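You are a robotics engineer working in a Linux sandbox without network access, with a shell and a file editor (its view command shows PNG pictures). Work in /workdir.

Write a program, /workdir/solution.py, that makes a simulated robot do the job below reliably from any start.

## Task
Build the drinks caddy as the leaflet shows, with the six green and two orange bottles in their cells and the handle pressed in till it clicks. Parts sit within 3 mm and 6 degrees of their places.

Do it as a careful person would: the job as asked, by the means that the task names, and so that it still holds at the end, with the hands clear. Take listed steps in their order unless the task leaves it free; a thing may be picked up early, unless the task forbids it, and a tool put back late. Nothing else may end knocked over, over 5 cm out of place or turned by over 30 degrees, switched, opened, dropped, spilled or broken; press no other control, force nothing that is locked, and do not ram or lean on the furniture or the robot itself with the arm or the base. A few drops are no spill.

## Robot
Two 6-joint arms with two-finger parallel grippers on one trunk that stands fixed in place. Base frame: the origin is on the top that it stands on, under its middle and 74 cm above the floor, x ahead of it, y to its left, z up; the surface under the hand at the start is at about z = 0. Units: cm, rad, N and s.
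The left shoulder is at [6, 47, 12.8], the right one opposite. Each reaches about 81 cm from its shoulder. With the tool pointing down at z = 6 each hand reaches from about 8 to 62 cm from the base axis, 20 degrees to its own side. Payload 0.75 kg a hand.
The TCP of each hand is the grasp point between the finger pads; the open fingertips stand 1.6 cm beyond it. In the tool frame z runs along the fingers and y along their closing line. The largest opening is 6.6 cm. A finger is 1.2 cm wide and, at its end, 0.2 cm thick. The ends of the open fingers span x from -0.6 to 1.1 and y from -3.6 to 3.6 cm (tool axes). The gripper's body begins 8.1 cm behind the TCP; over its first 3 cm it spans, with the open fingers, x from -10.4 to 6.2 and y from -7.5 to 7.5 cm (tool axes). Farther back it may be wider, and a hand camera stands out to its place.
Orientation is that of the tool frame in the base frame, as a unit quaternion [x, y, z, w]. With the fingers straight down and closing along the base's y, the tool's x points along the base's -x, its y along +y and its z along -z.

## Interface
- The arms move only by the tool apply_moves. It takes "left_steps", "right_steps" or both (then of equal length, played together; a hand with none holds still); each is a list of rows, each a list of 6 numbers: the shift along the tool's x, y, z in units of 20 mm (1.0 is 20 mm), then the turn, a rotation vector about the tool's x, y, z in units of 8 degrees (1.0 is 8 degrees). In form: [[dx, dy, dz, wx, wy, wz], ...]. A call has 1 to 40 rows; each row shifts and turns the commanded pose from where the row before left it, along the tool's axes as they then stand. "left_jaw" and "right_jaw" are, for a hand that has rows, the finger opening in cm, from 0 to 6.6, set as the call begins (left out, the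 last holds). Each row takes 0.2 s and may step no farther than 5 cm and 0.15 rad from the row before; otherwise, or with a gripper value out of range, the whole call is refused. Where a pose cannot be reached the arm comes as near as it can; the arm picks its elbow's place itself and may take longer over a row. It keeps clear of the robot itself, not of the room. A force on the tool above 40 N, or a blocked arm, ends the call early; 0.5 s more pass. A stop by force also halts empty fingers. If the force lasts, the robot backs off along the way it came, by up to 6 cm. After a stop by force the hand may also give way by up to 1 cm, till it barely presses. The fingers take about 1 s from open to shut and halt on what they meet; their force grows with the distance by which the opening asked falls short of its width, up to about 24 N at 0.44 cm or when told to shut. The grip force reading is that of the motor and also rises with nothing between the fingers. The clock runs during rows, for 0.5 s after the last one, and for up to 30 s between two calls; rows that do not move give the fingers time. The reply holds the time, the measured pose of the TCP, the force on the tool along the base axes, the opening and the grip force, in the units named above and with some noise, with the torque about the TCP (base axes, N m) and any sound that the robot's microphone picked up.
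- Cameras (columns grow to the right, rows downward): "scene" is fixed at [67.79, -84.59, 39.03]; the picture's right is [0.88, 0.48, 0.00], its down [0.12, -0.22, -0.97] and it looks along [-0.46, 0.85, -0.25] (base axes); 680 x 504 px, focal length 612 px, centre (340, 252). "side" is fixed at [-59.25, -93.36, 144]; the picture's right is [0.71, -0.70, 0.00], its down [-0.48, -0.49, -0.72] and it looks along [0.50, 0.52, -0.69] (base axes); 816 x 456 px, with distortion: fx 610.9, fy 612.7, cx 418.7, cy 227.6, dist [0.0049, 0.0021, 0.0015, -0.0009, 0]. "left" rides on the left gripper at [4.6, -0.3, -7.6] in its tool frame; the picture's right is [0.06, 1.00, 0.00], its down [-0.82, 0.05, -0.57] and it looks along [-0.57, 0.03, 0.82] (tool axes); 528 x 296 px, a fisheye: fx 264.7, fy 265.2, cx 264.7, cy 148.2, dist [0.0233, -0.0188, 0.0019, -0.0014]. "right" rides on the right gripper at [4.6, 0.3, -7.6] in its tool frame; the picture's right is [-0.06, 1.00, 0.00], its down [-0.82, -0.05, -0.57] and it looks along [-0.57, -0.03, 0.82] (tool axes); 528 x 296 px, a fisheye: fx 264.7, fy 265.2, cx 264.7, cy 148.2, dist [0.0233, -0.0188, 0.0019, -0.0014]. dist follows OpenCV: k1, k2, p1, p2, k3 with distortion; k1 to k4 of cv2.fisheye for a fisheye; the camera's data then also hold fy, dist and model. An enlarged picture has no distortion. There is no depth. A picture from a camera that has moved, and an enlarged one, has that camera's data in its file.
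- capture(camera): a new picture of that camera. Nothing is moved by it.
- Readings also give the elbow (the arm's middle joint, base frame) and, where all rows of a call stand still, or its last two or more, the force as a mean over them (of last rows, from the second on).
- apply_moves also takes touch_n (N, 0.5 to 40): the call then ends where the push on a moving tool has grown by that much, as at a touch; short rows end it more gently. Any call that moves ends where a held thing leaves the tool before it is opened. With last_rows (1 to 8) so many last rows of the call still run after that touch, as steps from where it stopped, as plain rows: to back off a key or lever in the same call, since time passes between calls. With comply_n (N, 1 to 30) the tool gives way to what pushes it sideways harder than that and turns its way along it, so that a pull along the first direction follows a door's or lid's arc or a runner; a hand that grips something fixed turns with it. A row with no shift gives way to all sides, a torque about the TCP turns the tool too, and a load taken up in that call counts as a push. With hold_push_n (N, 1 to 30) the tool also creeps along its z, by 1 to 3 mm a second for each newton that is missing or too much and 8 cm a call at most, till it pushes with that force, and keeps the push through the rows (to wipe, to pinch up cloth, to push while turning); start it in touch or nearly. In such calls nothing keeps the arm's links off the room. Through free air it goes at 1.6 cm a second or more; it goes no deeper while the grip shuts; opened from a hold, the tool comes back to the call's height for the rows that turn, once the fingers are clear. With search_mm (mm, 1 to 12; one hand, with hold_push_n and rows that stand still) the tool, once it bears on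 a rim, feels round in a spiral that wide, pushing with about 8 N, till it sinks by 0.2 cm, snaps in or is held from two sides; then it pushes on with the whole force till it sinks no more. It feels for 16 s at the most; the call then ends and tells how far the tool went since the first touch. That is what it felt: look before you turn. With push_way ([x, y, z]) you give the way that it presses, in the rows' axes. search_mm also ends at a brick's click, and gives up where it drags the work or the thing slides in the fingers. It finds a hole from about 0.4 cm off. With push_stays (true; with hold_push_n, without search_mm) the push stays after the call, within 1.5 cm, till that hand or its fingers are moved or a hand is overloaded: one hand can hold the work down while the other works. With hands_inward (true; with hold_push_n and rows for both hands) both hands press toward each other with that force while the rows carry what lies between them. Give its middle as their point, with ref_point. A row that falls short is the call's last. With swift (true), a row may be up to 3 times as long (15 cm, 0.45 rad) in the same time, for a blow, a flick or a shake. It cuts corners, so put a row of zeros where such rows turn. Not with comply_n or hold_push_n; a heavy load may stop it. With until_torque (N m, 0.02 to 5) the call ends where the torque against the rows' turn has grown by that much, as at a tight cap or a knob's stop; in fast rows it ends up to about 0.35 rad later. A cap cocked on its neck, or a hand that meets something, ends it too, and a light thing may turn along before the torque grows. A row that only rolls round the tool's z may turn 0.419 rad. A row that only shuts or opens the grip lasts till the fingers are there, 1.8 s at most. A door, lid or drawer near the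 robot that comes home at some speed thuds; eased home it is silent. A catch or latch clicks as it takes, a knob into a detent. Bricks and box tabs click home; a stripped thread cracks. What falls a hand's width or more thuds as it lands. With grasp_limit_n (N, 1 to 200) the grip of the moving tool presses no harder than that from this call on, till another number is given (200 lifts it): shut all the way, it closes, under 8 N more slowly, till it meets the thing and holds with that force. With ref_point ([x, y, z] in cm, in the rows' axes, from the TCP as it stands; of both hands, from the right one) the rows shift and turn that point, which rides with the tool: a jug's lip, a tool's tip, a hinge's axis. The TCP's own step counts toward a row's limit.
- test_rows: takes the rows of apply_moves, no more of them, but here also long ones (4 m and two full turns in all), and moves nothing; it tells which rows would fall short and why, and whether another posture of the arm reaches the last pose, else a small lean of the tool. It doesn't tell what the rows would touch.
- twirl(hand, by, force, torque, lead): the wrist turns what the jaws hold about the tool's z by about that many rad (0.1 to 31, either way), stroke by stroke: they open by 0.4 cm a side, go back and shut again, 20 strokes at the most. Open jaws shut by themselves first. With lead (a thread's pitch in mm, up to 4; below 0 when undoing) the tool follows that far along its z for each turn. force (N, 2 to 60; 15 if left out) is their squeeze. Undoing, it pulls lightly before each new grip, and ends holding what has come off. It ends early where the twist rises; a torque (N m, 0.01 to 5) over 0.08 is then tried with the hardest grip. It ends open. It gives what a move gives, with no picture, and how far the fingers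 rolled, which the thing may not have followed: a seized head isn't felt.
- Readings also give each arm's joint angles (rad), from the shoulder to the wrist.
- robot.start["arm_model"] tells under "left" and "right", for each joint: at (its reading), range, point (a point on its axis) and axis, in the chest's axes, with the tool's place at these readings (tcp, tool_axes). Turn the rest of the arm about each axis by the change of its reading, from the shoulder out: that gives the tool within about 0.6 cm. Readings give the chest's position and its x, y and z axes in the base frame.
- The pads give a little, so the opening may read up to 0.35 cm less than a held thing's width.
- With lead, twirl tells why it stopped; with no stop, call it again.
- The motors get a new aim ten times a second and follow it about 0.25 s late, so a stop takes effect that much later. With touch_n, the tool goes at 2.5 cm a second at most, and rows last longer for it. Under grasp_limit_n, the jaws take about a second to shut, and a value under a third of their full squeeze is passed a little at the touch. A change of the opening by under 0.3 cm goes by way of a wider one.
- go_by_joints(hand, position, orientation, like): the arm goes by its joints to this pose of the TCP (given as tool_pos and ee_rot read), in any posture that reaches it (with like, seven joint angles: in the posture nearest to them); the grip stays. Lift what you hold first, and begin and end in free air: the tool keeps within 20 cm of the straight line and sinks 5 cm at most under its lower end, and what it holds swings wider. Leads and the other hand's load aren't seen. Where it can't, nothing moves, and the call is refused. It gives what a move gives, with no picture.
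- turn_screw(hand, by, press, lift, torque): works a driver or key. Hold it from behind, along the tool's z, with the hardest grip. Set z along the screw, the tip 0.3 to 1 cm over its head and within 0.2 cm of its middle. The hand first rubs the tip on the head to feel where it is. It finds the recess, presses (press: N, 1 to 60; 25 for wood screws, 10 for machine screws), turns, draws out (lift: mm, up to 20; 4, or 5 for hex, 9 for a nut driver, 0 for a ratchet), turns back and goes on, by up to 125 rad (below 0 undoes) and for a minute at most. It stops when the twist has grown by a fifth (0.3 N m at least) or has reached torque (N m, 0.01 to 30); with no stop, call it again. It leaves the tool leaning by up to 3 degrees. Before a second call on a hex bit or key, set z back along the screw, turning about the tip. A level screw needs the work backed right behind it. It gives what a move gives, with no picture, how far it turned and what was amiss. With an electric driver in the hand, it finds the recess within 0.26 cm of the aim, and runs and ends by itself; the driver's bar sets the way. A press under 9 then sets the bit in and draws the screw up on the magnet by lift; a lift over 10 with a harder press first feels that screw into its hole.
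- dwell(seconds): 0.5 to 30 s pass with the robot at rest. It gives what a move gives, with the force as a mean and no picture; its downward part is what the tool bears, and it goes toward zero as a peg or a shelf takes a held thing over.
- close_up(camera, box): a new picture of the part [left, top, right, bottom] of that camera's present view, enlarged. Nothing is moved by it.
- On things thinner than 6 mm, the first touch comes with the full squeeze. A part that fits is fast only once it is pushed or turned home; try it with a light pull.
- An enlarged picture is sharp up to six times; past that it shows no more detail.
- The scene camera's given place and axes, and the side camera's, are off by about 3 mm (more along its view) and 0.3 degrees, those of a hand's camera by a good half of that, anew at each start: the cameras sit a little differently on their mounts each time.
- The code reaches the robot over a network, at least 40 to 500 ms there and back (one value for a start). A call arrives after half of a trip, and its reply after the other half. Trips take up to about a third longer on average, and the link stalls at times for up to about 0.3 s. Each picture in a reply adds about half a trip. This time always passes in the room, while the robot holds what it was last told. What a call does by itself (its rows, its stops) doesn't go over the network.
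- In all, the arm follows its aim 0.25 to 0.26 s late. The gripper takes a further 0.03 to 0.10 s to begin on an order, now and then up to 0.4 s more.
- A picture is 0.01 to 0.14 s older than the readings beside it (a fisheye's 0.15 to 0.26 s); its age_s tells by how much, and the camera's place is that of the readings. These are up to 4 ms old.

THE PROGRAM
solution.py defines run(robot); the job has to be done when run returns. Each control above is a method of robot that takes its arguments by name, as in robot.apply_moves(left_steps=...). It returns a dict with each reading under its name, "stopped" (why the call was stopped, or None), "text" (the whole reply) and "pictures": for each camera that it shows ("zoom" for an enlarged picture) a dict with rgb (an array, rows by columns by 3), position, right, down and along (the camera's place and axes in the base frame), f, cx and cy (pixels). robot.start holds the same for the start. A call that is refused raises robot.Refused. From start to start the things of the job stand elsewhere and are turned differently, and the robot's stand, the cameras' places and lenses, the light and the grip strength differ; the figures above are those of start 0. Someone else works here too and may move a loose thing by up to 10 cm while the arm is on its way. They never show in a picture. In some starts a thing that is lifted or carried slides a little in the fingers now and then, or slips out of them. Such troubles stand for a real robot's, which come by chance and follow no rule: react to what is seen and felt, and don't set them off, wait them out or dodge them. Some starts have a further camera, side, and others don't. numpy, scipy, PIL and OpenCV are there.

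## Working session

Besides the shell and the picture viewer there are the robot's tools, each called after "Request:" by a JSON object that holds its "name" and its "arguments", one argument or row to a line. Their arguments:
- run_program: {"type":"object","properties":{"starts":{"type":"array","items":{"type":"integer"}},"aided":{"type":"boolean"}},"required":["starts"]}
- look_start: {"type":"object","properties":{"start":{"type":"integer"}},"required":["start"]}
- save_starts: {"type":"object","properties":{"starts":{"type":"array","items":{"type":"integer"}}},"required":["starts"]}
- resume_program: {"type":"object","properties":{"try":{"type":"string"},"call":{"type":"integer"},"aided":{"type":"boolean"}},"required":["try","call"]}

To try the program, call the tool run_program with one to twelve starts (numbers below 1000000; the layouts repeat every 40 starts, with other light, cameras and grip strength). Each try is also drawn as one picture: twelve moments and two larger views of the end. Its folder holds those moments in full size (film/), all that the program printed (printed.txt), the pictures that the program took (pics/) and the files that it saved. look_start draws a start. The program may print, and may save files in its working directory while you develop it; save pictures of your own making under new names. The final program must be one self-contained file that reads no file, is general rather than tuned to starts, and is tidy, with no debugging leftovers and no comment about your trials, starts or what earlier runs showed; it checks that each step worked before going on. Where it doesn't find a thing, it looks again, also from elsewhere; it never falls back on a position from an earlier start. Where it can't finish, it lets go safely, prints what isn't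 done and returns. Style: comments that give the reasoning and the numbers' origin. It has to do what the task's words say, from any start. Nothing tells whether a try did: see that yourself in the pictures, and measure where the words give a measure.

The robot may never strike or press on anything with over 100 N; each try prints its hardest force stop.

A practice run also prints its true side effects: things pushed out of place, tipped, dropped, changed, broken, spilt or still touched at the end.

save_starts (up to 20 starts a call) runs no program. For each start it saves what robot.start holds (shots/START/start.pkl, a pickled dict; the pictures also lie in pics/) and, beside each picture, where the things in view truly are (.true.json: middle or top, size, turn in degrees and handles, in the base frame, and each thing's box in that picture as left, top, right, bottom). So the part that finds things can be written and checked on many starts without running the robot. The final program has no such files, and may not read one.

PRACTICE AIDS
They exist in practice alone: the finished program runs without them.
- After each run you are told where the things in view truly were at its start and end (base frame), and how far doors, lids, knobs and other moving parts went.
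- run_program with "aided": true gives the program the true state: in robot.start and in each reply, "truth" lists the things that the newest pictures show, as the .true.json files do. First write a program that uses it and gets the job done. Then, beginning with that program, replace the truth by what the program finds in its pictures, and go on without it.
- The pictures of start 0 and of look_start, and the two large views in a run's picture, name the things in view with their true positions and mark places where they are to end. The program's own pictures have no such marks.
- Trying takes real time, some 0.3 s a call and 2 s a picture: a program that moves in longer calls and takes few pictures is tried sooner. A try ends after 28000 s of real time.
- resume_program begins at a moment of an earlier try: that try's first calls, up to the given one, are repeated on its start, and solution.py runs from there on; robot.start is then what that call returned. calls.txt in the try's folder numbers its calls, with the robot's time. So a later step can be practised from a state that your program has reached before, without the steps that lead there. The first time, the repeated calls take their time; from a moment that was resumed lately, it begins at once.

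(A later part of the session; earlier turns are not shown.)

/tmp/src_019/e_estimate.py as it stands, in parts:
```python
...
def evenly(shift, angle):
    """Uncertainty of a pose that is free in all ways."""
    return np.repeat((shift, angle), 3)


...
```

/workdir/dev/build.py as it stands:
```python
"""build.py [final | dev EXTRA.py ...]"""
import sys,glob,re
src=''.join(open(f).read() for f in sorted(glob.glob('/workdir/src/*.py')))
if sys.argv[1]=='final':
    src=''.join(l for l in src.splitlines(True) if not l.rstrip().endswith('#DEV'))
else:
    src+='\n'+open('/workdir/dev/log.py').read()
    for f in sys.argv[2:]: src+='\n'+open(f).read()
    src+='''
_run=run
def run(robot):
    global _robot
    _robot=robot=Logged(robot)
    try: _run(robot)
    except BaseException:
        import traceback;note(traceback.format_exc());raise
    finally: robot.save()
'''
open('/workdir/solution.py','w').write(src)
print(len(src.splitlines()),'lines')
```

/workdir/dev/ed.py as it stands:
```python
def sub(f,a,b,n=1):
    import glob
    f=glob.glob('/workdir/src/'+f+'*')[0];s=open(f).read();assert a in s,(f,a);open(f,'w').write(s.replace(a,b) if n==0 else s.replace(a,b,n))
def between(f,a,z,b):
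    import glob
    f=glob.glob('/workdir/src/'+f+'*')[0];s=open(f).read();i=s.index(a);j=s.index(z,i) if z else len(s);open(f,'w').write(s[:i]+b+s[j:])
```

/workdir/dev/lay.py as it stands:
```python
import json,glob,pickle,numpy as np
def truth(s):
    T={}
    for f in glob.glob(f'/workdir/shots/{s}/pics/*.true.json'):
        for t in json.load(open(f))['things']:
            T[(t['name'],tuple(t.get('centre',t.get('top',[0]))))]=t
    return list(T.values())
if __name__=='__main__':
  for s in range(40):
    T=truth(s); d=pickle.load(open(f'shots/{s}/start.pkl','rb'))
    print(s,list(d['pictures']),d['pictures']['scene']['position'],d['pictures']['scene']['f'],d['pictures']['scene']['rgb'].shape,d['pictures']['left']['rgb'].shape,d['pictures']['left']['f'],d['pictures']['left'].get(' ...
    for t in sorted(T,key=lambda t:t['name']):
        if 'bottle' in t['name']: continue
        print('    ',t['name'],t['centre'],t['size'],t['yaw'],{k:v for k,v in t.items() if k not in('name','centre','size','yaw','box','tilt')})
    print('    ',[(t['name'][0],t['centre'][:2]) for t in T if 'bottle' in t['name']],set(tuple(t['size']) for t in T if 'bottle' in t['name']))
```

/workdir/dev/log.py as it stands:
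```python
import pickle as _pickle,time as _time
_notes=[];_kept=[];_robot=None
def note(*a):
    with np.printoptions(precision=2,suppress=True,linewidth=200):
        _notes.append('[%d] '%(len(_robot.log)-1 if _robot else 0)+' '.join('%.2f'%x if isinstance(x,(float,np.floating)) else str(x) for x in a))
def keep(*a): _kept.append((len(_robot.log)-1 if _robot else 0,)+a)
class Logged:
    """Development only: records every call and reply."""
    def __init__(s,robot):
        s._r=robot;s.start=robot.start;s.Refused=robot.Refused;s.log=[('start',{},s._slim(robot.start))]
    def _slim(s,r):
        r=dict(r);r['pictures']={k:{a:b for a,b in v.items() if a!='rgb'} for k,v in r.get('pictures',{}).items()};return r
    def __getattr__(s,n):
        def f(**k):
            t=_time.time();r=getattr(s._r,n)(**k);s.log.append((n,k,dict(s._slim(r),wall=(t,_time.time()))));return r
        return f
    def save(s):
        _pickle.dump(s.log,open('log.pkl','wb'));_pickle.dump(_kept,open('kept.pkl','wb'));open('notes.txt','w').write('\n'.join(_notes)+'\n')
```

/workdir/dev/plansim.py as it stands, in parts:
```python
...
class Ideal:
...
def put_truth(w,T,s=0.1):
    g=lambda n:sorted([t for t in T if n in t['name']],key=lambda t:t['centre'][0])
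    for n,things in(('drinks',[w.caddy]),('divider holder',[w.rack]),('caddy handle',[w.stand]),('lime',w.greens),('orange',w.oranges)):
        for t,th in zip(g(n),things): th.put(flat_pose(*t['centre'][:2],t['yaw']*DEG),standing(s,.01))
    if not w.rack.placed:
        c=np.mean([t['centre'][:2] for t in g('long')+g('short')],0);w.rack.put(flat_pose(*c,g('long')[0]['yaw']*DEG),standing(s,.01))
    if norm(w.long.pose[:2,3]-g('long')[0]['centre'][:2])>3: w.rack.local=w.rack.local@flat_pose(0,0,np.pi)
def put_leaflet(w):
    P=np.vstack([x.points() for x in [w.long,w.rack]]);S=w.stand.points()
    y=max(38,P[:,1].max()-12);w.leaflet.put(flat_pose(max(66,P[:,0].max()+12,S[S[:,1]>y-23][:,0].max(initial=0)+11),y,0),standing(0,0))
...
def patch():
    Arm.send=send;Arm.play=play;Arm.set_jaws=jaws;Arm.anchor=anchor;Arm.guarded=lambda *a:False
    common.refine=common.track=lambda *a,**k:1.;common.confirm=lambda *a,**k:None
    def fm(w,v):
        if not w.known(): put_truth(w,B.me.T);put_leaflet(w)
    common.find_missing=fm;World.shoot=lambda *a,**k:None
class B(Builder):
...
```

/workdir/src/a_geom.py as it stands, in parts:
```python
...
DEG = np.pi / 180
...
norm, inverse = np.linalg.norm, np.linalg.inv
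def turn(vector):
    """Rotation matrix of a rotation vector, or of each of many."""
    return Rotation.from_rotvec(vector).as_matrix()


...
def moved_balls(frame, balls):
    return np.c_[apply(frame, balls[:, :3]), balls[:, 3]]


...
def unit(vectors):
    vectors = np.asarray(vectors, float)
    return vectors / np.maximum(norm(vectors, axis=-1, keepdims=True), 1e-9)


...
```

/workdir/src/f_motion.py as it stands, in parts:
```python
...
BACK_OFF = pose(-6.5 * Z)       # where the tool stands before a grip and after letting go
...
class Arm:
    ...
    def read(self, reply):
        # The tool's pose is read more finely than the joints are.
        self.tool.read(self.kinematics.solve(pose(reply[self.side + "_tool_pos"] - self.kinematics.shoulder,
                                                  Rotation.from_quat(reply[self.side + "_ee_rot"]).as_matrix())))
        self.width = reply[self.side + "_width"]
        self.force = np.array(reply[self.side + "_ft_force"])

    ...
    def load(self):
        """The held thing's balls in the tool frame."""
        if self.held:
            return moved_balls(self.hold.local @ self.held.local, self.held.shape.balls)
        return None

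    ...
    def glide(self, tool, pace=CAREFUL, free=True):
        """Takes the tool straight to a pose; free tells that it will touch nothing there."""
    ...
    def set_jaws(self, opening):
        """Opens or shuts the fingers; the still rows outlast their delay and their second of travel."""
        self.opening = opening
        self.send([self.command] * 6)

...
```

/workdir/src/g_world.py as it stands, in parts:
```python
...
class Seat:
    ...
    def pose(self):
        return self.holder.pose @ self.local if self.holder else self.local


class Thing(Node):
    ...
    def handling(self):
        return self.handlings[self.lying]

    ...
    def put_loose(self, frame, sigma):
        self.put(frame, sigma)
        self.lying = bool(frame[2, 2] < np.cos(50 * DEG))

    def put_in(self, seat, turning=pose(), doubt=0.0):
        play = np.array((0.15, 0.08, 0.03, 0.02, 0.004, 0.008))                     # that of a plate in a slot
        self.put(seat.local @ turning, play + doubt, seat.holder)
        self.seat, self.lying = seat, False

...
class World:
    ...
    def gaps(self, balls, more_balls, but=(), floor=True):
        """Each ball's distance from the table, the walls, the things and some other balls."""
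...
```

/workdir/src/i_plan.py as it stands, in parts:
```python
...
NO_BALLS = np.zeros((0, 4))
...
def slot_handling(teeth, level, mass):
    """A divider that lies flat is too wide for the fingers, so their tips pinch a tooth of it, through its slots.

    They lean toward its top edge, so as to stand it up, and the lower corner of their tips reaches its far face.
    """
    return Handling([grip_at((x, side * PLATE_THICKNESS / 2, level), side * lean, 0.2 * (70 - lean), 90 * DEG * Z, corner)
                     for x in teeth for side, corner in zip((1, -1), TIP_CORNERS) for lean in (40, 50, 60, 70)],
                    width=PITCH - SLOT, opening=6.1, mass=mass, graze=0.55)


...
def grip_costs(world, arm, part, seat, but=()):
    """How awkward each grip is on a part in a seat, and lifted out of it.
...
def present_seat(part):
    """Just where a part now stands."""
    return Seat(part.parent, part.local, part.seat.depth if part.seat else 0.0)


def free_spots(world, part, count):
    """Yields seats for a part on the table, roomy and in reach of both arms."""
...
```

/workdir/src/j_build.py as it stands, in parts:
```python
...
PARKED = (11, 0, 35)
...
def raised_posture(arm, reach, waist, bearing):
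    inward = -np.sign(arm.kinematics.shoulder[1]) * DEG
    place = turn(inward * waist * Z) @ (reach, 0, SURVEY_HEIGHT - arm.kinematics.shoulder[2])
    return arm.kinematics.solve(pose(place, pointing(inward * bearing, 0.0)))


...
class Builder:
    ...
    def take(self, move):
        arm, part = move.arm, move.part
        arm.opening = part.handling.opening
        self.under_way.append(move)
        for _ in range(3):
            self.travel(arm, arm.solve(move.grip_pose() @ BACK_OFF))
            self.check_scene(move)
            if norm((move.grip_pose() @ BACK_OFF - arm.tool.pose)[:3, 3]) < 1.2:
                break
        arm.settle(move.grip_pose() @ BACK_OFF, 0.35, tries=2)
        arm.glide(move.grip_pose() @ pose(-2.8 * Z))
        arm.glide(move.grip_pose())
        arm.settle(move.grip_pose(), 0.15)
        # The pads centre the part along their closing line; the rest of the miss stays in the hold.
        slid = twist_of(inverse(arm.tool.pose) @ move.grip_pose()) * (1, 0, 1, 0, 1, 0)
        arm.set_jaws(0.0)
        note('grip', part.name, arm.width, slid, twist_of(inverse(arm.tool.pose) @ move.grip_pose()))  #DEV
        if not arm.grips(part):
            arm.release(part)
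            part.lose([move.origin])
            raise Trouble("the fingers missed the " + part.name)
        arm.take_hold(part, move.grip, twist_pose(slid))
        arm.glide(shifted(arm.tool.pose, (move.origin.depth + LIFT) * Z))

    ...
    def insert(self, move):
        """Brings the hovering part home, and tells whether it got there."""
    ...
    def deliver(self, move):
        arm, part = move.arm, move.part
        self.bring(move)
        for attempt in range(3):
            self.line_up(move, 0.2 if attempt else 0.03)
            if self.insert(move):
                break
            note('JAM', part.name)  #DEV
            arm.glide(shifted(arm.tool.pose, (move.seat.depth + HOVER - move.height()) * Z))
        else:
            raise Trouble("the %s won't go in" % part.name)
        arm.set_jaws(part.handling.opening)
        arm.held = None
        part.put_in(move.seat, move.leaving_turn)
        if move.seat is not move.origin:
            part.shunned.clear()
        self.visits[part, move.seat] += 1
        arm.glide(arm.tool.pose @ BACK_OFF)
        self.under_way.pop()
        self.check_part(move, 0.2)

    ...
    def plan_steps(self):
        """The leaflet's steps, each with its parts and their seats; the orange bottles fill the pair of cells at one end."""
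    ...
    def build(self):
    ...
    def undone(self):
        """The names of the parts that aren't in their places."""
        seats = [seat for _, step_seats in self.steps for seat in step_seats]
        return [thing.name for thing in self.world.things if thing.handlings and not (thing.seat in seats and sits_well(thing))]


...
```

```bash
cd /workdir && cat > /tmp/e.py <<'EOF'
import sys;sys.path.insert(0,'dev')
from ed import *
sub('j','''            arm.release(part)
''','''            arm.set_jaws(part.handling.opening)
            arm.glide(arm.tool.pose @ BACK_OFF)
''')
EOF
python3 /tmp/e.py
cat > dev/fallsim.py <<'EOF'
"""fallsim.py KIND N... : plans the recovery of a part laid flat at random near its way (ideal robot)"""
from plansim import *
patch();common.find_fallen=lambda *a,**k:None
kind=sys.argv[1]
for n in map(int,[a for a in sys.argv[2:] if a!='-v']):
    N=[];common.note=print if '-v' in sys.argv else lambda *a:N.append(a)
    common.print=lambda *a:N.append(('P',a[1:]))
    r=Ideal(n%40);b=B.me=B(r);b.T=truth(n%40);b.out=[];t=time.time();w=b.world;rng=np.random.default_rng(n)
    put_truth(w,b.T);put_leaflet(w);S=b.plan_steps();k='lsgoh'.index(kind)
    for P,Q in S[:k]:
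        for p,q in zip(P,Q): p.put_in(q)
    P,Q=S[k];m=rng.integers(len(P));P=list(rng.permutation(P))
    for p,q in zip(P[:m],rng.permutation(Q)): p.put_in(q)
    p=P[m];a=p.pose[:3,3];c=w.caddy.pose[:3,3]
    for i in range(5000):
        s=rng.random()**2;xy=a+s*(c-a)+rng.normal(size=3)*(3+i/100)
        F=pose((*xy[:2],p.shape.half[1]),turn(rng.random()*7*Z)@turn(90*DEG*X))@pose(-p.shape.middle)
        if w.gaps(moved_balls(F,p.shape.balls),NO_BALLS,[p],floor=False).min()>0: break
    p.put_loose(F,evenly(.1,.01));b.steps=[(P[:m+1],Q)]
    b.undone=lambda:[p.name]*(p.seat not in Q)
    for arm in w.arms: arm.tool.read(raised_posture(arm,*PARKED))
    b.build()
    print(n,b.undone() or 'ok',xy[:2].round(),' '.join(b.out),'| moves %d cpu %ds'%(sum(a[0]=='MOVE' for a in N),time.time()-t),set(str(a[1][0]) for a in N if a[0]=='P') or '',flush=True)
EOF
export OMP_NUM_THREADS=1; (timeout 550 python3 dev/fallsim.py s $(seq 0 19) > /tmp/a.txt 2>&1 & timeout 550 python3 dev/fallsim.py l $(seq 0 19) > /tmp/b.txt 2>&1; wait); cat /tmp/a.txt /tmp/b.txt | cut -c1-200
```

```text
0 ['short divider'] [33. 35.]  | moves 0 cpu 7s {'no arm can stand the short divider up'}
1 ['short divider'] [24. 22.]  | moves 0 cpu 6s {'no arm can stand the short divider up'}
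2 ok [25.  9.] sL0:16 sR10:10 sL10:5 | moves 3 cpu 10s 
3 ok [39. 24.] sL0:13 sL10:1 | moves 2 cpu 7s 
4 ['short divider'] [19. 26.]  | moves 0 cpu 5s {'no arm can stand the short divider up'}
5 ['short divider'] [33. 21.]  | moves 0 cpu 6s {'no arm can stand the short divider up'}
6 ok [36. 34.] sL0:12 sL10:1 | moves 2 cpu 7s 
7 ['short divider'] [22. 29.]  | moves 0 cpu 8s {'no arm can stand the short divider up'}
8 ['short divider'] [44. 30.]  | moves 0 cpu 5s {'no arm can stand the short divider up'}
9 ['short divider'] [13. 29.]  | moves 0 cpu 6s {'no arm can stand the short divider up'}
10 ok [34. 20.] >L0:13 sL-10:1 | moves 2 cpu 7s 
11 ['short divider'] [35. 26.]  | moves 0 cpu 6s {'no arm can stand the short divider up'}
12 ok [36. 21.] >L0:13 sL0:2 | moves 2 cpu 9s 
13 ['short divider'] [33. 32.]  | moves 0 cpu 4s {'no arm can stand the short divider up'}
14 ['short divider'] [30. 35.]  | moves 0 cpu 5s {'no arm can stand the short divider up'}
15 ok [30. 21.] sL0:16 sL-10:1 | moves 2 cpu 8s 
16 ['short divider'] [32. 37.]  | moves 0 cpu 6s {'no arm can stand the short divider up'}
17 ['short divider'] [23. 17.]  | moves 0 cpu 6s {'no arm can stand the short divider up'}
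18 ok [25. 18.] >L0:17 sL-10:1 | moves 2 cpu 6s 
19 ['short divider'] [35. 31.]  | moves 0 cpu 8s {'no arm can stand the short divider up'}
0 ok [42. 33.] >L0:13 lL0:0 | moves 2 cpu 11s 
1 ['long divider'] [30. 22.]  | moves 0 cpu 10s {'no arm can stand the long divider up'}
2 ok [52. 19.] >L0:14 lL-10:2 | moves 2 cpu 11s 
3 ok [22. 25.] >L0:16 lL-20:10 | moves 2 cpu 31s 
4 ok [46. 41.] >L0:13 lL0:0 | moves 2 cpu 10s 
5 ok [43. 21.] >L0:9 lL-10:1 | moves 2 cpu 11s 
6 ok [43. 40.] >L0:12 lL0:0 | moves 2 cpu 31s 
7 ok [37. 33.] >L0:11 lL-10:1 | moves 2 cpu 13s 
8 ok [32. 56.] >L0:15 lL0:0 | moves 2 cpu 13s 
9 ['long divider'] [34. 11.]  | moves 0 cpu 9s {'no arm can stand the long divider up'}
10 ok [33. 19.] >L0:13 lR-20:6 | moves 2 cpu 8s 
11 ['long divider'] [42. 24.]  | moves 0 cpu 8s {'no arm can stand the long divider up'}
12 ok [34. 27.] >L0:10 lL0:0 | moves 2 cpu 8s 
13 ok [43. 62.] >L0:12 lL0:0 | moves 2 cpu 12s 
14 ['long divider'] [49. 42.]  | moves 0 cpu 12s {'no arm can stand the long divider up'}
15 ['long divider'] [28. 20.]  | moves 0 cpu 9s {'no arm can stand the long divider up'}
16 ok [40. 37.] >L0:50 lL0:0 | moves 7 cpu 121s {'there is no free way for the left arm'}
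17 ok [31. 18.] >L0:54 lL20:1 | moves 7 cpu 81s {'there is no free way for the left arm'}
18 ok [29. 17.] >L0:11 lL10:1 | moves 2 cpu 10s 
19 ok [35. 31.] >L0:12 lL0:0 | moves 2 cpu 12s 
```

```bash
cd /workdir && python3 - <<'EOF'
s=open('dev/fallsim.py').read()
s=s.replace("    b.build()\n","""    if os.environ.get('DIAG'):
        for arm in w.arms:
            tk=grip_costs(w,arm,p,present_seat(p))[0];lv=np.min([grip_costs(w,arm,p,s)[0] for s in [p.home]*bool(p.home)+(Q if kind=='h' else list(free_spots(w,p,48)))],axis=0)
            fr=grip_costs(w,arm,p,present_seat(p),w.things)[0]
            f=lambda v:''.join('#' if np.isfinite(x) else '.' for x in v)
            o=unit((xy-arm.kinematics.shoulder)*(1,1,0))
            print(n,arm.side[0],'r %.0f top %4.0f'%(norm((xy-arm.kinematics.shoulder)[:2]),np.arccos(o@F[:3,2])/DEG),f(tk),f(fr),f(lv),end='  |  ')
        print();continue
    b.build()
""")
open('dev/fallsim.py','w').write(s)
EOF
export OMP_NUM_THREADS=1; DIAG=1 python3 dev/fallsim.py s $(seq 0 19); python3 - <<'EOF'
import pickle
s=pickle.load(open('/workdir/shots/0/start.pkl','rb'));print(s['arm_model']['left']['range'])
EOF
```

```text
0 l r 29 top   82 .......#........ .#######.####### ##..#...##..#...  |  0 r r 86 top  178 ................ ................ ##..#...#...#...  |  
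1 l r 31 top   40 ................ .#######.####### ##..#...###.#...  |  1 r r 71 top  169 ................ ....##...#..#... ##..#...#...#...  |  
2 l r 42 top  167 ...#........#... ...##.##..###..# ###.#...###.#...  |  2 r r 59 top   32 ................ ................ ##..#...##..#...  |  
3 l r 40 top  117 ..##.###..##.### .#######.####### ##..#...###.#...  |  3 r r 79 top   18 ................ ................ ##..#...##..#...  |  
4 l r 25 top   21 ................ .#######.###.... ##..#...##..#...  |  4 r r 74 top  118 ................ ................ ##..#...##..#...  |  
5 l r 37 top   43 ................ .#######.####### ##..#...##..#...  |  5 r r 73 top  156 ................ ....#........... ##..#...##..#...  |  
6 l r 33 top   93 ....####.###...# .#######.####### ###.#...##..#...  |  6 r r 86 top    0 ................ ................ ##..#...##..#...  |  
7 l r 24 top   26 ...#...#...#.... .###...#.####### ##..#...###.#...  |  7 r r 78 top  151 ................ ................ ##..#...##..#...  |  
8 l r 42 top  137 ................ .#######.####### ##..#...##..#...  |  8 r r 85 top  135 ................ ................ ##..#...##..#...  |  
9 l r 19 top  166 ................ ................ ##..#...##..#...  |  9 r r 77 top   40 ................ ................ ##..#...##..#...  |  
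10 l r 40 top   54 .###........#### .#######.####### ###.#...###.#...  |  10 r r 72 top   57 ................ ................ ##..#...##..#...  |  
11 l r 36 top   55 ................ .#######.####### ##..#...##..#...  |  11 r r 78 top  160 ................ ................ ##..#...##..#...  |  
12 l r 39 top  124 ....####.###.... .#######.####### ##..#...##..#...  |  12 r r 75 top  129 ................ ................ ##..#...##..#...  |  
13 l r 31 top  119 ................ .#######.####### ##..#...##..#...  |  13 r r 84 top  141 ................ ................ ##..#...##..#...  |  
14 l r 27 top   26 ................ .###..##.####### ##..#...##..#...  |  14 r r 85 top  127 ................ ................ ##..#...##..#...  |  
15 l r 35 top  112 ..##.###..##.### .#######.####### ##..#...###.#...  |  15 r r 72 top    7 ................ ................ ##..#...##..#...  |  
16 l r 28 top  106 ..##..##...#.##. .#######.####### ##..#...##..#...  |  16 r r 88 top   11 ................ ................ #...#...##......  |  
17 l r 35 top   25 ................ .#######.####### ###.#...###.#...  |  17 r r 66 top  160 ................ .#..###..##.##.. #.......#...#...  |  
18 l r 35 top   31 ...#.###....#### .#######.####### ###.#...###.#...  |  18 r r 68 top  160 .....##.....##.. .#..###..##.##.. ##..#...##..#...  |  
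19 l r 33 top   94 ...............# .#######.####### ##..#...##..#...  |  19 r r 84 top  168 ................ ................ ##..#...#...#...  |  
[[-3.05433, 3.05433], [-1.81514, 1.22173], [0.0, 0.0], [0.03491, 3.10669], [-3.05433, 3.05433], [-1.8326, 2.19911], [-3.05433, 3.05433]]
```

```bash
cd /workdir && cat > /tmp/e.py <<'EOF'
import sys;sys.path.insert(0,'dev')
from ed import *
sub('i','for lean in (40, 50, 60, 70)]','for lean in range(35, 76, 5)]')
EOF
python3 /tmp/e.py; export OMP_NUM_THREADS=1; (timeout 550 python3 dev/fallsim.py h $(seq 0 15) > /tmp/a.txt 2>&1 & timeout 550 python3 dev/fallsim.py g $(seq 0 19) > /tmp/b.txt 2>&1; wait); cat /tmp/a.txt /tmp/b.txt | cut -c1-200
```

```text
0 ['handle'] [34.  9.]  | moves 0 cpu 2s {'no arm can stand the handle up'}
1 ok [ 51. -12.] hR-20:5 | moves 1 cpu 3s 
2 ok [ 56. -19.] hR-20:7 | moves 1 cpu 4s 
3 ok [ 51. -13.] hR-10:3 | moves 1 cpu 2s 
4 ok [30.  6.] hL-10:9 | moves 2 cpu 9s 
5 ['handle'] [ 56. -16.]  | moves 0 cpu 2s {'no arm can stand the handle up'}
6 ok [60.  1.] hR-30:14 | moves 1 cpu 4s 
7 ok [29.  4.] hL-10:9 | moves 1 cpu 3s 
8 ok [50. -4.] hR-30:7 hL40:7 | moves 2 cpu 4s 
9 ok [ 44. -11.] hR-20:5 hR40:6 | moves 2 cpu 5s 
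10 ok [31.  8.] hL30:8 | moves 1 cpu 4s 
11 ok [49.  0.] hR30:5 | moves 1 cpu 3s 
12 ok [32.  3.] hR-10:9 | moves 1 cpu 3s 
13 ok [51.  3.] hR-30:8 hL30:3 | moves 2 cpu 5s 
14 ok [52. -0.] hR-30:13 hL-50:9 | moves 2 cpu 5s 
15 ok [36. -6.] hR-30:6 hL30:9 | moves 2 cpu 7s 
0 ok [21. -7.] >R-50:6 >R20:4 gL20:1 | moves 3 cpu 9s 
1 ok [ 18. -16.] >R70:10 gR30:1 | moves 2 cpu 5s 
2 ok [16. -9.] >R-50:4 gR30:3 | moves 2 cpu 7s 
3 ok [ 47. -27.] >R60:10 gR30:5 | moves 2 cpu 11s 
4 ok [ 38. -29.] >R-40:10 gL40:4 | moves 2 cpu 7s 
5 ok [15. -5.] >R80:11 gR30:2 | moves 2 cpu 9s 
6 ok [  9. -32.] >R70:11 >R10:4 gL10:1 | moves 3 cpu 9s 
7 ok [ 14. -15.] >R-50:4 gR50:5 | moves 2 cpu 7s 
8 ['green bottle'] [33. -1.]  | moves 0 cpu 3s {'no arm can stand the green bottle up'}
9 ok [ 55. -30.] >R80:11 gR30:2 | moves 2 cpu 5s 
10 ok [ 25. -11.] >R-50:4 gR30:2 | moves 2 cpu 5s 
11 ok [ 39. -17.] >R-50:8 gR40:3 | moves 2 cpu 5s 
12 ['green bottle'] [38. -6.]  | moves 0 cpu 3s {'no arm can stand the green bottle up'}
13 ok [ 20. -11.] >R-40:7 >R10:4 gL10:1 | moves 3 cpu 8s 
14 ['green bottle'] [65.  9.]  | moves 0 cpu 2s {'no arm can stand the green bottle up'}
15 ok [38. -8.] >R-50:5 gR10:1 | moves 2 cpu 10s 
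16 ok [ 50. -24.] >R-50:5 hL-10:2 >R20:9 gL30:1 | moves 4 cpu 15s 
17 ok [ 27. -12.] >R-50:6 gR40:6 | moves 2 cpu 9s 
18 ok [ 44. -28.] >R-50:4 gR20:1 | moves 2 cpu 7s 
19 ok [13. -2.] >L-50:5 gL10:0 | moves 2 cpu 7s 
```

```bash
cd /workdir && export OMP_NUM_THREADS=1; DIAG=1 python3 dev/fallsim.py g 8 12 14;DIAG=1 python3 dev/fallsim.py h 0 5; cd dev && python3 mkinject.py only '24:s1c0.5 27:l1c0.2 28:l1c0.85 7:s1c0.35 10:s1c0.6 12:s1c0.45 15:l1c0.5 18:l1c0.6' && cd .. && python3 dev/build.py dev /tmp/inject.py
```

```text
8 l r 55 top   67 ........................... #....####.....####......### ....####..##.#####.########  |  8 r r 54 top   53 ........................... #.....###......###.......## ....####..##.#####.########  |  
12 l r 61 top   73 ........................... .......##........#........# ....####..##.#####.########  |  12 r r 52 top  176 ........................... ##...######...######.#.#### ....####..##.#####.########  |  
14 l r 70 top  146 ........................... ..............#......#.##.. ....####..##.#####.########  |  14 r r 81 top   70 ........................... ........................... ....####..##.#####.########  |  
0 l r 47 top   19 ................................................................. ...#####........####........#######.......###.........########... ...########.....########.....########.....##########.##########..  |  0 r r 62 top  137 ................................................................. ...####.........###.........######........###.........#######.... ...##...........#..........#.###..........#........#.######......  |  
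5 l r 80 top   12 ................................................................. ................................................................. ....#######.....########......#######.....##########.##..######..  |  5 r r 58 top   95 ................................................................. ................................................................. ...####.........###........#.#####........##......##.########....  |  
2303 lines
```

Request:
{"name": "run_program", "arguments": {
  "starts": [184,187,188,167,170,172,175,178],
  "aided": true
}}

```text
start 184: the program ran to its end; ended at 391 s after 124 calls; force stops 0; side effects: none; picture: runs/020_start184/film.png
truly, at the start (base frame, cm): drinks caddy middle [36.4, 0.5, 3.5], turned -95.0 degrees; long divider middle [40.6, 36.1, 4.3], turned -100.0 degrees; short divider middle [22.9, 39.4, 4.3], turned -100.0 degrees; short divider middle [28.8, 38.3, 4.3], turned -100.0 degrees; short divider middle [34.7, 37.2, 4.3], turned -100.0 degrees; lime soda bottle middle [67.4, -9.8, 7.6], turned 156.0 degrees; lime soda bottle middle [22.7, 9.3, 7.6], turned 50.0 degrees; lime soda bottle middle [63.1, -30.2, 7.6], turned 35.0 degrees; orange soda bottle middle [39.0, -31.1, 7.6], turned -68.0 degrees; lime soda bottle middle [52.6, -36.1, 7.6], turned 9.0 degrees; lime soda bottle middle [36.5, -41.2, 7.6], turned -85.0 degrees; lime soda bottle middle [20.0, -47.6, 7.6], turned -139.0 degrees; orange soda bottle middle [10.7, -20.3, 7.6], turned 132.0 degrees; caddy handle middle [51.0, -1.2, 11.2], turned -92.0 degrees; divider holder middle [31.7, 37.8, 1.3], turned -100.0 degrees; handle holder middle [51.0, -1.2, 2.0], turned -92.0 degrees
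truly, at the end (base frame, cm): drinks caddy middle [36.3, 0.6, 3.5], turned -95.0 degrees; long divider middle [40.6, 36.1, 4.3], turned -100.0 degrees; short divider middle [22.9, 39.4, 4.3], turned -100.0 degrees; short divider middle [28.8, 38.3, 4.3], turned -100.0 degrees; short divider middle [35.8, -5.9, 4.6], turned -5.0 degrees; lime soda bottle middle [67.4, -9.8, 7.6], turned 156.0 degrees; lime soda bottle middle [22.7, 9.3, 7.6], turned 50.0 degrees; lime soda bottle middle [63.1, -30.2, 7.6], turned 35.0 degrees; orange soda bottle middle [39.0, -31.1, 7.6], turned -68.0 degrees; lime soda bottle middle [52.6, -36.1, 7.6], turned 9.0 degrees; lime soda bottle middle [36.5, -41.2, 7.6], turned -85.0 degrees; lime soda bottle middle [20.0, -47.6, 7.6], turned -139.0 degrees; orange soda bottle middle [10.7, -20.3, 7.6], turned 132.0 degrees; caddy handle middle [51.0, -1.2, 11.2], turned -92.0 degrees; divider holder middle [31.7, 37.8, 1.3], turned -100.0 degrees
Setback: dropped on purpose
The caddy is built.

start 187: the program ran to its end; ended at 419 s after 155 calls; force stops 0; side effects: none; picture: runs/020_start187/film.png
truly, at the start (base frame, cm): drinks caddy middle [22.4, 5.1, 3.5], turned -36.0 degrees; long divider middle [49.2, 36.0, 4.3], turned -85.0 degrees; short divider middle [31.3, 34.5, 4.3], turned -85.0 degrees; short divider middle [37.3, 35.0, 4.3], turned -85.0 degrees; short divider middle [43.3, 35.5, 4.3], turned -85.0 degrees; lime soda bottle middle [60.4, -11.0, 7.6], turned 2.0 degrees; lime soda bottle middle [54.1, -26.9, 7.6], turned 32.0 degrees; lime soda bottle middle [31.1, -16.9, 7.6], turned 2.0 degrees; orange soda bottle middle [30.2, -32.6, 7.6], turned -4.0 degrees; lime soda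 bottle middle [24.8, -40.9, 7.6], turned -130.0 degrees; lime soda bottle middle [37.9, -36.2, 7.6], turned 8.0 degrees; lime soda bottle middle [49.9, -36.3, 7.6], turned -171.0 degrees; orange soda bottle middle [13.5, -27.9, 7.6], turned 150.0 degrees; caddy handle middle [50.4, 4.7, 11.2], turned -90.0 degrees; handle holder middle [50.4, 4.7, 2.0], turned -90.0 degrees; divider holder middle [40.3, 35.2, 1.3], turned -85.0 degrees
truly, at the end (base frame, cm): drinks caddy middle [22.4, 5.1, 3.5], turned -36.0 degrees; long divider middle [45.1, 36.6, 4.3], turned -82.0 degrees; short divider middle [31.4, 34.5, 4.3], turned -85.0 degrees; short divider middle [37.4, 35.0, 4.3], turned -85.0 degrees; short divider middle [43.3, 35.5, 4.3], turned -85.0 degrees; lime soda bottle middle [60.4, -11.0, 7.6], turned 2.0 degrees; lime soda bottle middle [54.1, -26.9, 7.6], turned 32.0 degrees; lime soda bottle middle [31.1, -16.9, 7.6], turned 2.0 degrees; orange soda bottle middle [30.2, -32.6, 7.6], turned -4.0 degrees; lime soda bottle middle [24.8, -40.9, 7.6], turned -130.0 degrees; lime soda bottle middle [37.9, -36.2, 7.6], turned 8.0 degrees; lime soda bottle middle [49.9, -36.3, 7.6], turned -171.0 degrees; orange soda bottle middle [13.5, -27.9, 7.6], turned 150.0 degrees; caddy handle middle [50.4, 4.7, 11.2], turned -90.0 degrees; divider holder middle [40.4, 35.2, 1.3], turned -85.0 degrees
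Setback: dropped on purpose
Setback: no arm can stand the long divider up
Setback: no arm can stand the long divider up
Setback: no arm can stand the long divider up
Setback: no arm can stand the long divider up
Setback: no arm can stand the long divider up
Setback: no arm can stand the long divider up
Not in place: long divider

start 188: the program ran to its end; ended at 476 s after 187 calls; force stops 0; side effects: none; picture: runs/020_start188/film.png
truly, at the start (base frame, cm): drinks caddy middle [28.0, 6.1, 3.5], turned -13.0 degrees; long divider middle [35.5, 35.8, 4.3], turned -67.0 degrees; short divider middle [18.9, 28.7, 4.3], turned -67.0 degrees; short divider middle [24.4, 31.1, 4.3], turned -67.0 degrees; short divider middle [30.0, 33.4, 4.3], turned -67.0 degrees; lime soda bottle middle [39.8, -17.2, 7.6], turned 37.0 degrees; lime soda bottle middle [32.6, -50.6, 7.6], turned -32.0 degrees; lime soda bottle middle [47.4, -48.1, 7.6], turned 72.0 degrees; orange soda bottle middle [54.6, -36.1, 7.6], turned 170.0 degrees; lime soda bottle middle [43.9, -33.6, 7.6], turned 54.0 degrees; lime soda bottle middle [24.1, -10.7, 7.6], turned 56.0 degrees; lime soda bottle middle [32.1, -29.2, 7.6], turned -177.0 degrees; orange soda bottle middle [20.3, -46.9, 7.6], turned 17.0 degrees; caddy handle middle [52.2, -9.7, 11.2], turned -82.0 degrees; handle holder middle [52.2, -9.7, 2.0], turned -82.0 degrees; divider holder middle [27.2, 32.3, 1.3], turned -67.0 degrees
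truly, at the end (base frame, cm): drinks caddy middle [27.9, 6.2, 3.5], turned -13.0 degrees; long divider middle [28.0, 6.1, 4.6], turned -13.0 degrees; short divider middle [18.8, 28.7, 4.3], turned -67.0 degrees; short divider middle [24.3, 31.1, 4.3], turned -67.0 degrees; short divider middle [29.9, 33.4, 4.3], turned -67.0 degrees; lime soda bottle middle [39.8, -17.2, 7.6], turned 37.0 degrees; lime soda bottle middle [32.6, -50.6, 7.6], turned -32.0 degrees; lime soda bottle middle [47.4, -48.1, 7.6], turned 72.0 degrees; orange soda bottle middle [54.6, -36.1, 7.6], turned 170.0 degrees; lime soda bottle middle [43.9, -33.6, 7.6], turned 54.0 degrees; lime soda bottle middle [24.1, -10.7, 7.6], turned 56.0 degrees; lime soda bottle middle [32.1, -29.2, 7.6], turned -177.0 degrees; orange soda bottle middle [20.3, -46.9, 7.6], turned 17.0 degrees; caddy handle middle [52.2, -9.7, 11.2], turned -82.0 degrees; divider holder middle [27.1, 32.2, 1.3], turned -67.0 degrees
Setback: the orange bottle can't be found
Setback: dropped on purpose
Setback: there is no free way for the left arm
The caddy is built.

start 167: the program ran to its end; ended at 589 s after 201 calls; force stops 0; side effects: none; picture: runs/020_start167/film.png
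truly, at the start (base frame, cm): drinks caddy middle [32.2, 11.7, 3.5], turned -91.0 degrees; long divider middle [40.0, 45.7, 4.3], turned -74.0 degrees; short divider middle [22.7, 40.6, 4.3], turned -74.0 degrees; short divider middle [28.5, 42.3, 4.3], turned -74.0 degrees; short divider middle [34.3, 44.0, 4.3], turned -74.0 degrees; lime soda bottle middle [53.0, -24.6, 7.6], turned -56.0 degrees; lime soda bottle middle [15.8, -16.4, 7.6], turned -137.0 degrees; lime soda bottle middle [42.1, -20.9, 7.6], turned -50.0 degrees; orange soda bottle middle [15.0, -6.5, 7.6], turned 13.0 degrees; lime soda bottle middle [25.2, -15.5, 7.6], turned 41.0 degrees; lime soda bottle middle [14.0, 7.1, 7.6], turned 131.0 degrees; lime soda bottle middle [46.6, -34.3, 7.6], turned -85.0 degrees; orange soda bottle middle [25.8, -42.5, 7.6], turned 72.0 degrees; caddy handle middle [49.6, 5.6, 11.2], turned -97.0 degrees; handle holder middle [49.6, 5.6, 2.0], turned -97.0 degrees; divider holder middle [31.4, 43.2, 1.3], turned -74.0 degrees
truly, at the end (base frame, cm): drinks caddy middle [32.2, 11.7, 3.5], turned -91.0 degrees; long divider middle [41.9, 44.1, 4.3], turned -77.0 degrees; short divider middle [24.0, 40.2, 4.3], turned -78.0 degrees; short divider middle [29.9, 41.4, 4.3], turned -78.0 degrees; short divider middle [37.1, 43.2, 3.9], turned -48.0 degrees; lime soda bottle middle [53.0, -24.6, 7.6], turned -56.0 degrees; lime soda bottle middle [15.8, -16.4, 7.6], turned -137.0 degrees; lime soda bottle middle [42.1, -20.9, 7.6], turned -50.0 degrees; orange soda bottle middle [15.0, -6.5, 7.6], turned 13.0 degrees; lime soda bottle middle [25.2, -15.5, 7.6], turned 41.0 degrees; lime soda bottle middle [14.0, 7.1, 7.6], turned 131.0 degrees; lime soda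 bottle middle [46.6, -34.3, 7.6], turned -85.0 degrees; orange soda bottle middle [25.8, -42.5, 7.6], turned 72.0 degrees; caddy handle middle [49.6, 5.6, 11.2], turned -97.0 degrees; divider holder middle [32.8, 42.1, 1.3], turned -77.0 degrees
Setback: dropped on purpose
Setback: the fingers missed the short divider
Setback: no arm can bring the short divider to its place
Setback: no arm can bring the short divider to its place
Setback: no arm can bring the short divider to its place
Setback: no arm can bring the short divider to its place
Setback: no arm can bring the short divider to its place
Not in place: short divider

start 170: the program ran to its end; ended at 323 s after 119 calls; force stops 0; side effects: none; picture: runs/020_start170/film.png
truly, at the start (base frame, cm): drinks caddy middle [23.7, 7.1, 3.5], turned -16.0 degrees; long divider middle [53.6, 36.3, 4.3], turned -88.0 degrees; short divider middle [35.6, 35.7, 4.3], turned -88.0 degrees; short divider middle [41.6, 35.9, 4.3], turned -88.0 degrees; short divider middle [47.6, 36.1, 4.3], turned -88.0 degrees; lime soda bottle middle [55.1, -40.3, 7.6], turned -166.0 degrees; lime soda bottle middle [38.9, -12.6, 7.6], turned -94.0 degrees; lime soda bottle middle [62.9, -20.7, 7.6], turned 80.0 degrees; orange soda bottle middle [33.6, -28.1, 7.6], turned 73.0 degrees; lime soda bottle middle [41.2, -46.8, 7.6], turned -93.0 degrees; lime soda bottle middle [26.3, -12.7, 7.6], turned 47.0 degrees; lime soda bottle middle [54.4, -21.7, 7.6], turned -7.0 degrees; orange soda bottle middle [27.3, -39.8, 7.6], turned 13.0 degrees; caddy handle middle [51.1, 3.4, 11.2], turned -87.0 degrees; handle holder middle [51.1, 3.4, 2.0], turned -87.0 degrees; divider holder middle [44.6,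 36.0, 1.3], turned -88.0 degrees
truly, at the end (base frame, cm): drinks caddy middle [23.7, 7.1, 3.5], turned -16.0 degrees; long divider middle [53.6, 36.3, 4.3], turned -88.0 degrees; short divider middle [35.6, 35.7, 4.3], turned -88.0 degrees; short divider middle [41.6, 35.9, 4.3], turned -88.0 degrees; short divider middle [17.6, 8.8, 4.6], turned -106.0 degrees; lime soda bottle middle [55.1, -40.3, 7.6], turned -166.0 degrees; lime soda bottle middle [38.9, -12.6, 7.6], turned -94.0 degrees; lime soda bottle middle [62.9, -20.7, 7.6], turned 80.0 degrees; orange soda bottle middle [33.6, -28.1, 7.6], turned 73.0 degrees; lime soda bottle middle [41.2, -46.8, 7.6], turned -93.0 degrees; lime soda bottle middle [26.3, -12.7, 7.6], turned 47.0 degrees; lime soda bottle middle [54.4, -21.7, 7.6], turned -7.0 degrees; orange soda bottle middle [27.3, -39.8, 7.6], turned 13.0 degrees; caddy handle middle [51.1, 3.4, 11.2], turned -87.0 degrees; divider holder middle [44.6, 36.0, 1.3], turned -88.0 degrees
Setback: dropped on purpose
The caddy is built.

start 172: the program ran to its end; ended at 466 s after 155 calls; force stops 0; side effects: none; picture: runs/020_start172/film.png
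truly, at the start (base frame, cm): drinks caddy middle [24.8, 7.9, 3.5], turned -12.0 degrees; long divider middle [54.4, 37.9, 4.3], turned -87.0 degrees; short divider middle [36.4, 37.1, 4.3], turned -87.0 degrees; short divider middle [42.4, 37.4, 4.3], turned -87.0 degrees; short divider middle [48.4, 37.6, 4.3], turned -87.0 degrees; lime soda bottle middle [68.1, -17.4, 7.6], turned 88.0 degrees; lime soda bottle middle [22.9, -32.7, 7.6], turned -103.0 degrees; lime soda bottle middle [59.3, -40.5, 7.6], turned -69.0 degrees; orange soda bottle middle [8.0, -32.6, 7.6], turned -144.0 degrees; lime soda bottle middle [32.7, -27.2, 7.6], turned 103.0 degrees; lime soda bottle middle [51.2, -19.3, 7.6], turned 91.0 degrees; lime soda bottle middle [59.1, -22.0, 7.6], turned 70.0 degrees; orange soda bottle middle [38.4, -13.5, 7.6], turned 131.0 degrees; caddy handle middle [50.1, 3.2, 11.2], turned -90.0 degrees; handle holder middle [50.1, 3.2, 2.0], turned -90.0 degrees; divider holder middle [45.4, 37.5, 1.3], turned -87.0 degrees
truly, at the end (base frame, cm): drinks caddy middle [24.8, 7.9, 3.5], turned -12.0 degrees; long divider middle [54.5, 38.0, 4.3], turned -87.0 degrees; short divider middle [36.5, 37.1, 4.3], turned -87.0 degrees; short divider middle [42.5, 37.4, 4.3], turned -87.0 degrees; short divider middle [18.5, 9.2, 4.6], turned 79.0 degrees; lime soda bottle middle [68.1, -17.4, 7.6], turned 88.0 degrees; lime soda bottle middle [22.9, -32.7, 7.6], turned -103.0 degrees; lime soda bottle middle [59.3, -40.5, 7.6], turned -69.0 degrees; orange soda bottle middle [8.0, -32.6, 7.6], turned -144.0 degrees; lime soda bottle middle [32.7, -27.2, 7.6], turned 103.0 degrees; lime soda bottle middle [51.2, -19.3, 7.6], turned 91.0 degrees; lime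 soda bottle middle [59.1, -22.0, 7.6], turned 70.0 degrees; orange soda bottle middle [38.4, -13.5, 7.6], turned 131.0 degrees; caddy handle middle [50.1, 3.2, 11.2], turned -90.0 degrees
Setback: dropped on purpose
The caddy is built.

start 175: the program ran to its end; ended at 449 s after 155 calls; force stops 0; side effects: none; picture: runs/020_start175/film.png
truly, at the start (base frame, cm): drinks caddy middle [23.3, 2.0, 3.5], turned -96.0 degrees; long divider middle [39.6, 33.0, 4.3], turned -98.0 degrees; short divider middle [21.8, 35.5, 4.3], turned -98.0 degrees; short divider middle [27.7, 34.7, 4.3], turned -98.0 degrees; short divider middle [33.7, 33.9, 4.3], turned -98.0 degrees; lime soda bottle middle [42.0, -17.9, 7.6], turned -33.0 degrees; lime soda bottle middle [28.5, -38.1, 7.6], turned 86.0 degrees; lime soda bottle middle [26.6, -49.3, 7.6], turned 117.0 degrees; orange soda bottle middle [40.5, 2.9, 7.6], turned -7.0 degrees; lime soda bottle middle [46.2, -28.5, 7.6], turned 65.0 degrees; lime soda bottle middle [20.7, -20.0, 7.6], turned -54.0 degrees; lime soda bottle middle [65.3, -26.1, 7.6], turned 52.0 degrees; orange soda bottle middle [53.5, -37.4, 7.6], turned -32.0 degrees; caddy handle middle [55.9, 0.6, 11.2], turned -90.0 degrees; divider holder middle [30.7, 34.3, 1.3], turned -98.0 degrees; caddy leaflet middle [64.5, 42.9, 13.3], turned -90.0 degrees
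truly, at the end (base frame, cm): drinks caddy middle [23.3, 2.0, 3.5], turned -96.0 degrees; long divider middle [37.6, 15.6, 1.6], turned -107.0 degrees; short divider middle [21.7, 35.5, 4.3], turned -98.0 degrees; short divider middle [27.7, 34.7, 4.3], turned -98.0 degrees; short divider middle [33.6, 33.9, 4.3], turned -98.0 degrees; lime soda bottle middle [42.0, -17.9, 7.6], turned -33.0 degrees; lime soda bottle middle [28.5, -38.1, 7.6], turned 86.0 degrees; lime soda bottle middle [26.6, -49.3, 7.6], turned 117.0 degrees; orange soda bottle middle [40.5, 2.9, 7.6], turned -7.0 degrees; lime soda bottle middle [46.2, -28.5, 7.6], turned 65.0 degrees; lime soda bottle middle [20.7, -20.0, 7.6], turned -54.0 degrees; lime soda bottle middle [65.3, -26.1, 7.6], turned 52.0 degrees; orange soda bottle middle [53.5, -37.4, 7.6], turned -32.0 degrees; caddy handle middle [55.9, 0.6, 11.2], turned -90.0 degrees; divider holder middle [30.7, 34.3, 1.3], turned -98.0 degrees
Setback: dropped on purpose
Setback: no arm can stand the long divider up
Setback: no arm can stand the long divider up
Setback: no arm can stand the long divider up
Setback: no arm can stand the long divider up
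Setback: no arm can stand the long divider up
Setback: no arm can stand the long divider up
Not in place: long divider

start 178: the program ran to its end; ended at 356 s after 124 calls; force stops 0; side effects: none; picture: runs/020_start178/film.png
truly, at the start (base frame, cm): drinks caddy middle [25.0, -4.2, 3.5], turned 157.0 degrees; long divider middle [37.4, 35.7, 4.3], turned -77.0 degrees; short divider middle [19.8, 31.8, 4.3], turned -77.0 degrees; short divider middle [25.7, 33.1, 4.3], turned -77.0 degrees; short divider middle [31.6, 34.4, 4.3], turned -77.0 degrees; lime soda bottle middle [29.2, -30.1, 7.6], turned 27.0 degrees; lime soda bottle middle [42.2, -24.3, 7.6], turned -52.0 degrees; lime soda bottle middle [61.0, -38.0, 7.6], turned 58.0 degrees; orange soda bottle middle [55.7, -21.3, 7.6], turned 46.0 degrees; lime soda bottle middle [48.7, -35.4, 7.6], turned 16.0 degrees; lime soda bottle middle [32.8, -53.4, 7.6], turned 145.0 degrees; lime soda bottle middle [30.4, -43.0, 7.6], turned 86.0 degrees; orange soda bottle middle [13.6, -25.6, 7.6], turned -48.0 degrees; caddy handle middle [49.6, 2.2, 11.2], turned -102.0 degrees; handle holder middle [49.6, 2.2, 2.0], turned -102.0 degrees; divider holder middle [28.6, 33.8, 1.3], turned -77.0 degrees
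truly, at the end (base frame, cm): drinks caddy middle [25.0, -4.1, 3.5], turned 157.0 degrees; long divider middle [25.0, -4.1, 4.6], turned 157.0 degrees; short divider middle [19.8, 31.8, 4.3], turned -77.0 degrees; short divider middle [25.7, 33.1, 4.3], turned -77.0 degrees; short divider middle [31.5, 34.4, 4.3], turned -77.0 degrees; lime soda bottle middle [29.2, -30.1, 7.6], turned 27.0 degrees; lime soda bottle middle [42.2, -24.3, 7.6], turned -52.0 degrees; lime soda bottle middle [61.0, -38.0, 7.6], turned 58.0 degrees; orange soda bottle middle [55.7, -21.3, 7.6], turned 46.0 degrees; lime soda bottle middle [48.7, -35.4, 7.6], turned 16.0 degrees; lime soda bottle middle [32.8, -53.4, 7.6], turned 145.0 degrees; lime soda bottle middle [30.4, -43.0, 7.6], turned 86.0 degrees; orange soda bottle middle [13.6, -25.6, 7.6], turned -48.0 degrees; caddy handle middle [49.6, 2.2, 11.2], turned -102.0 degrees; divider holder middle [28.6, 33.7, 1.3], turned -77.0 degrees
Setback: dropped on purpose
The caddy is built.
```

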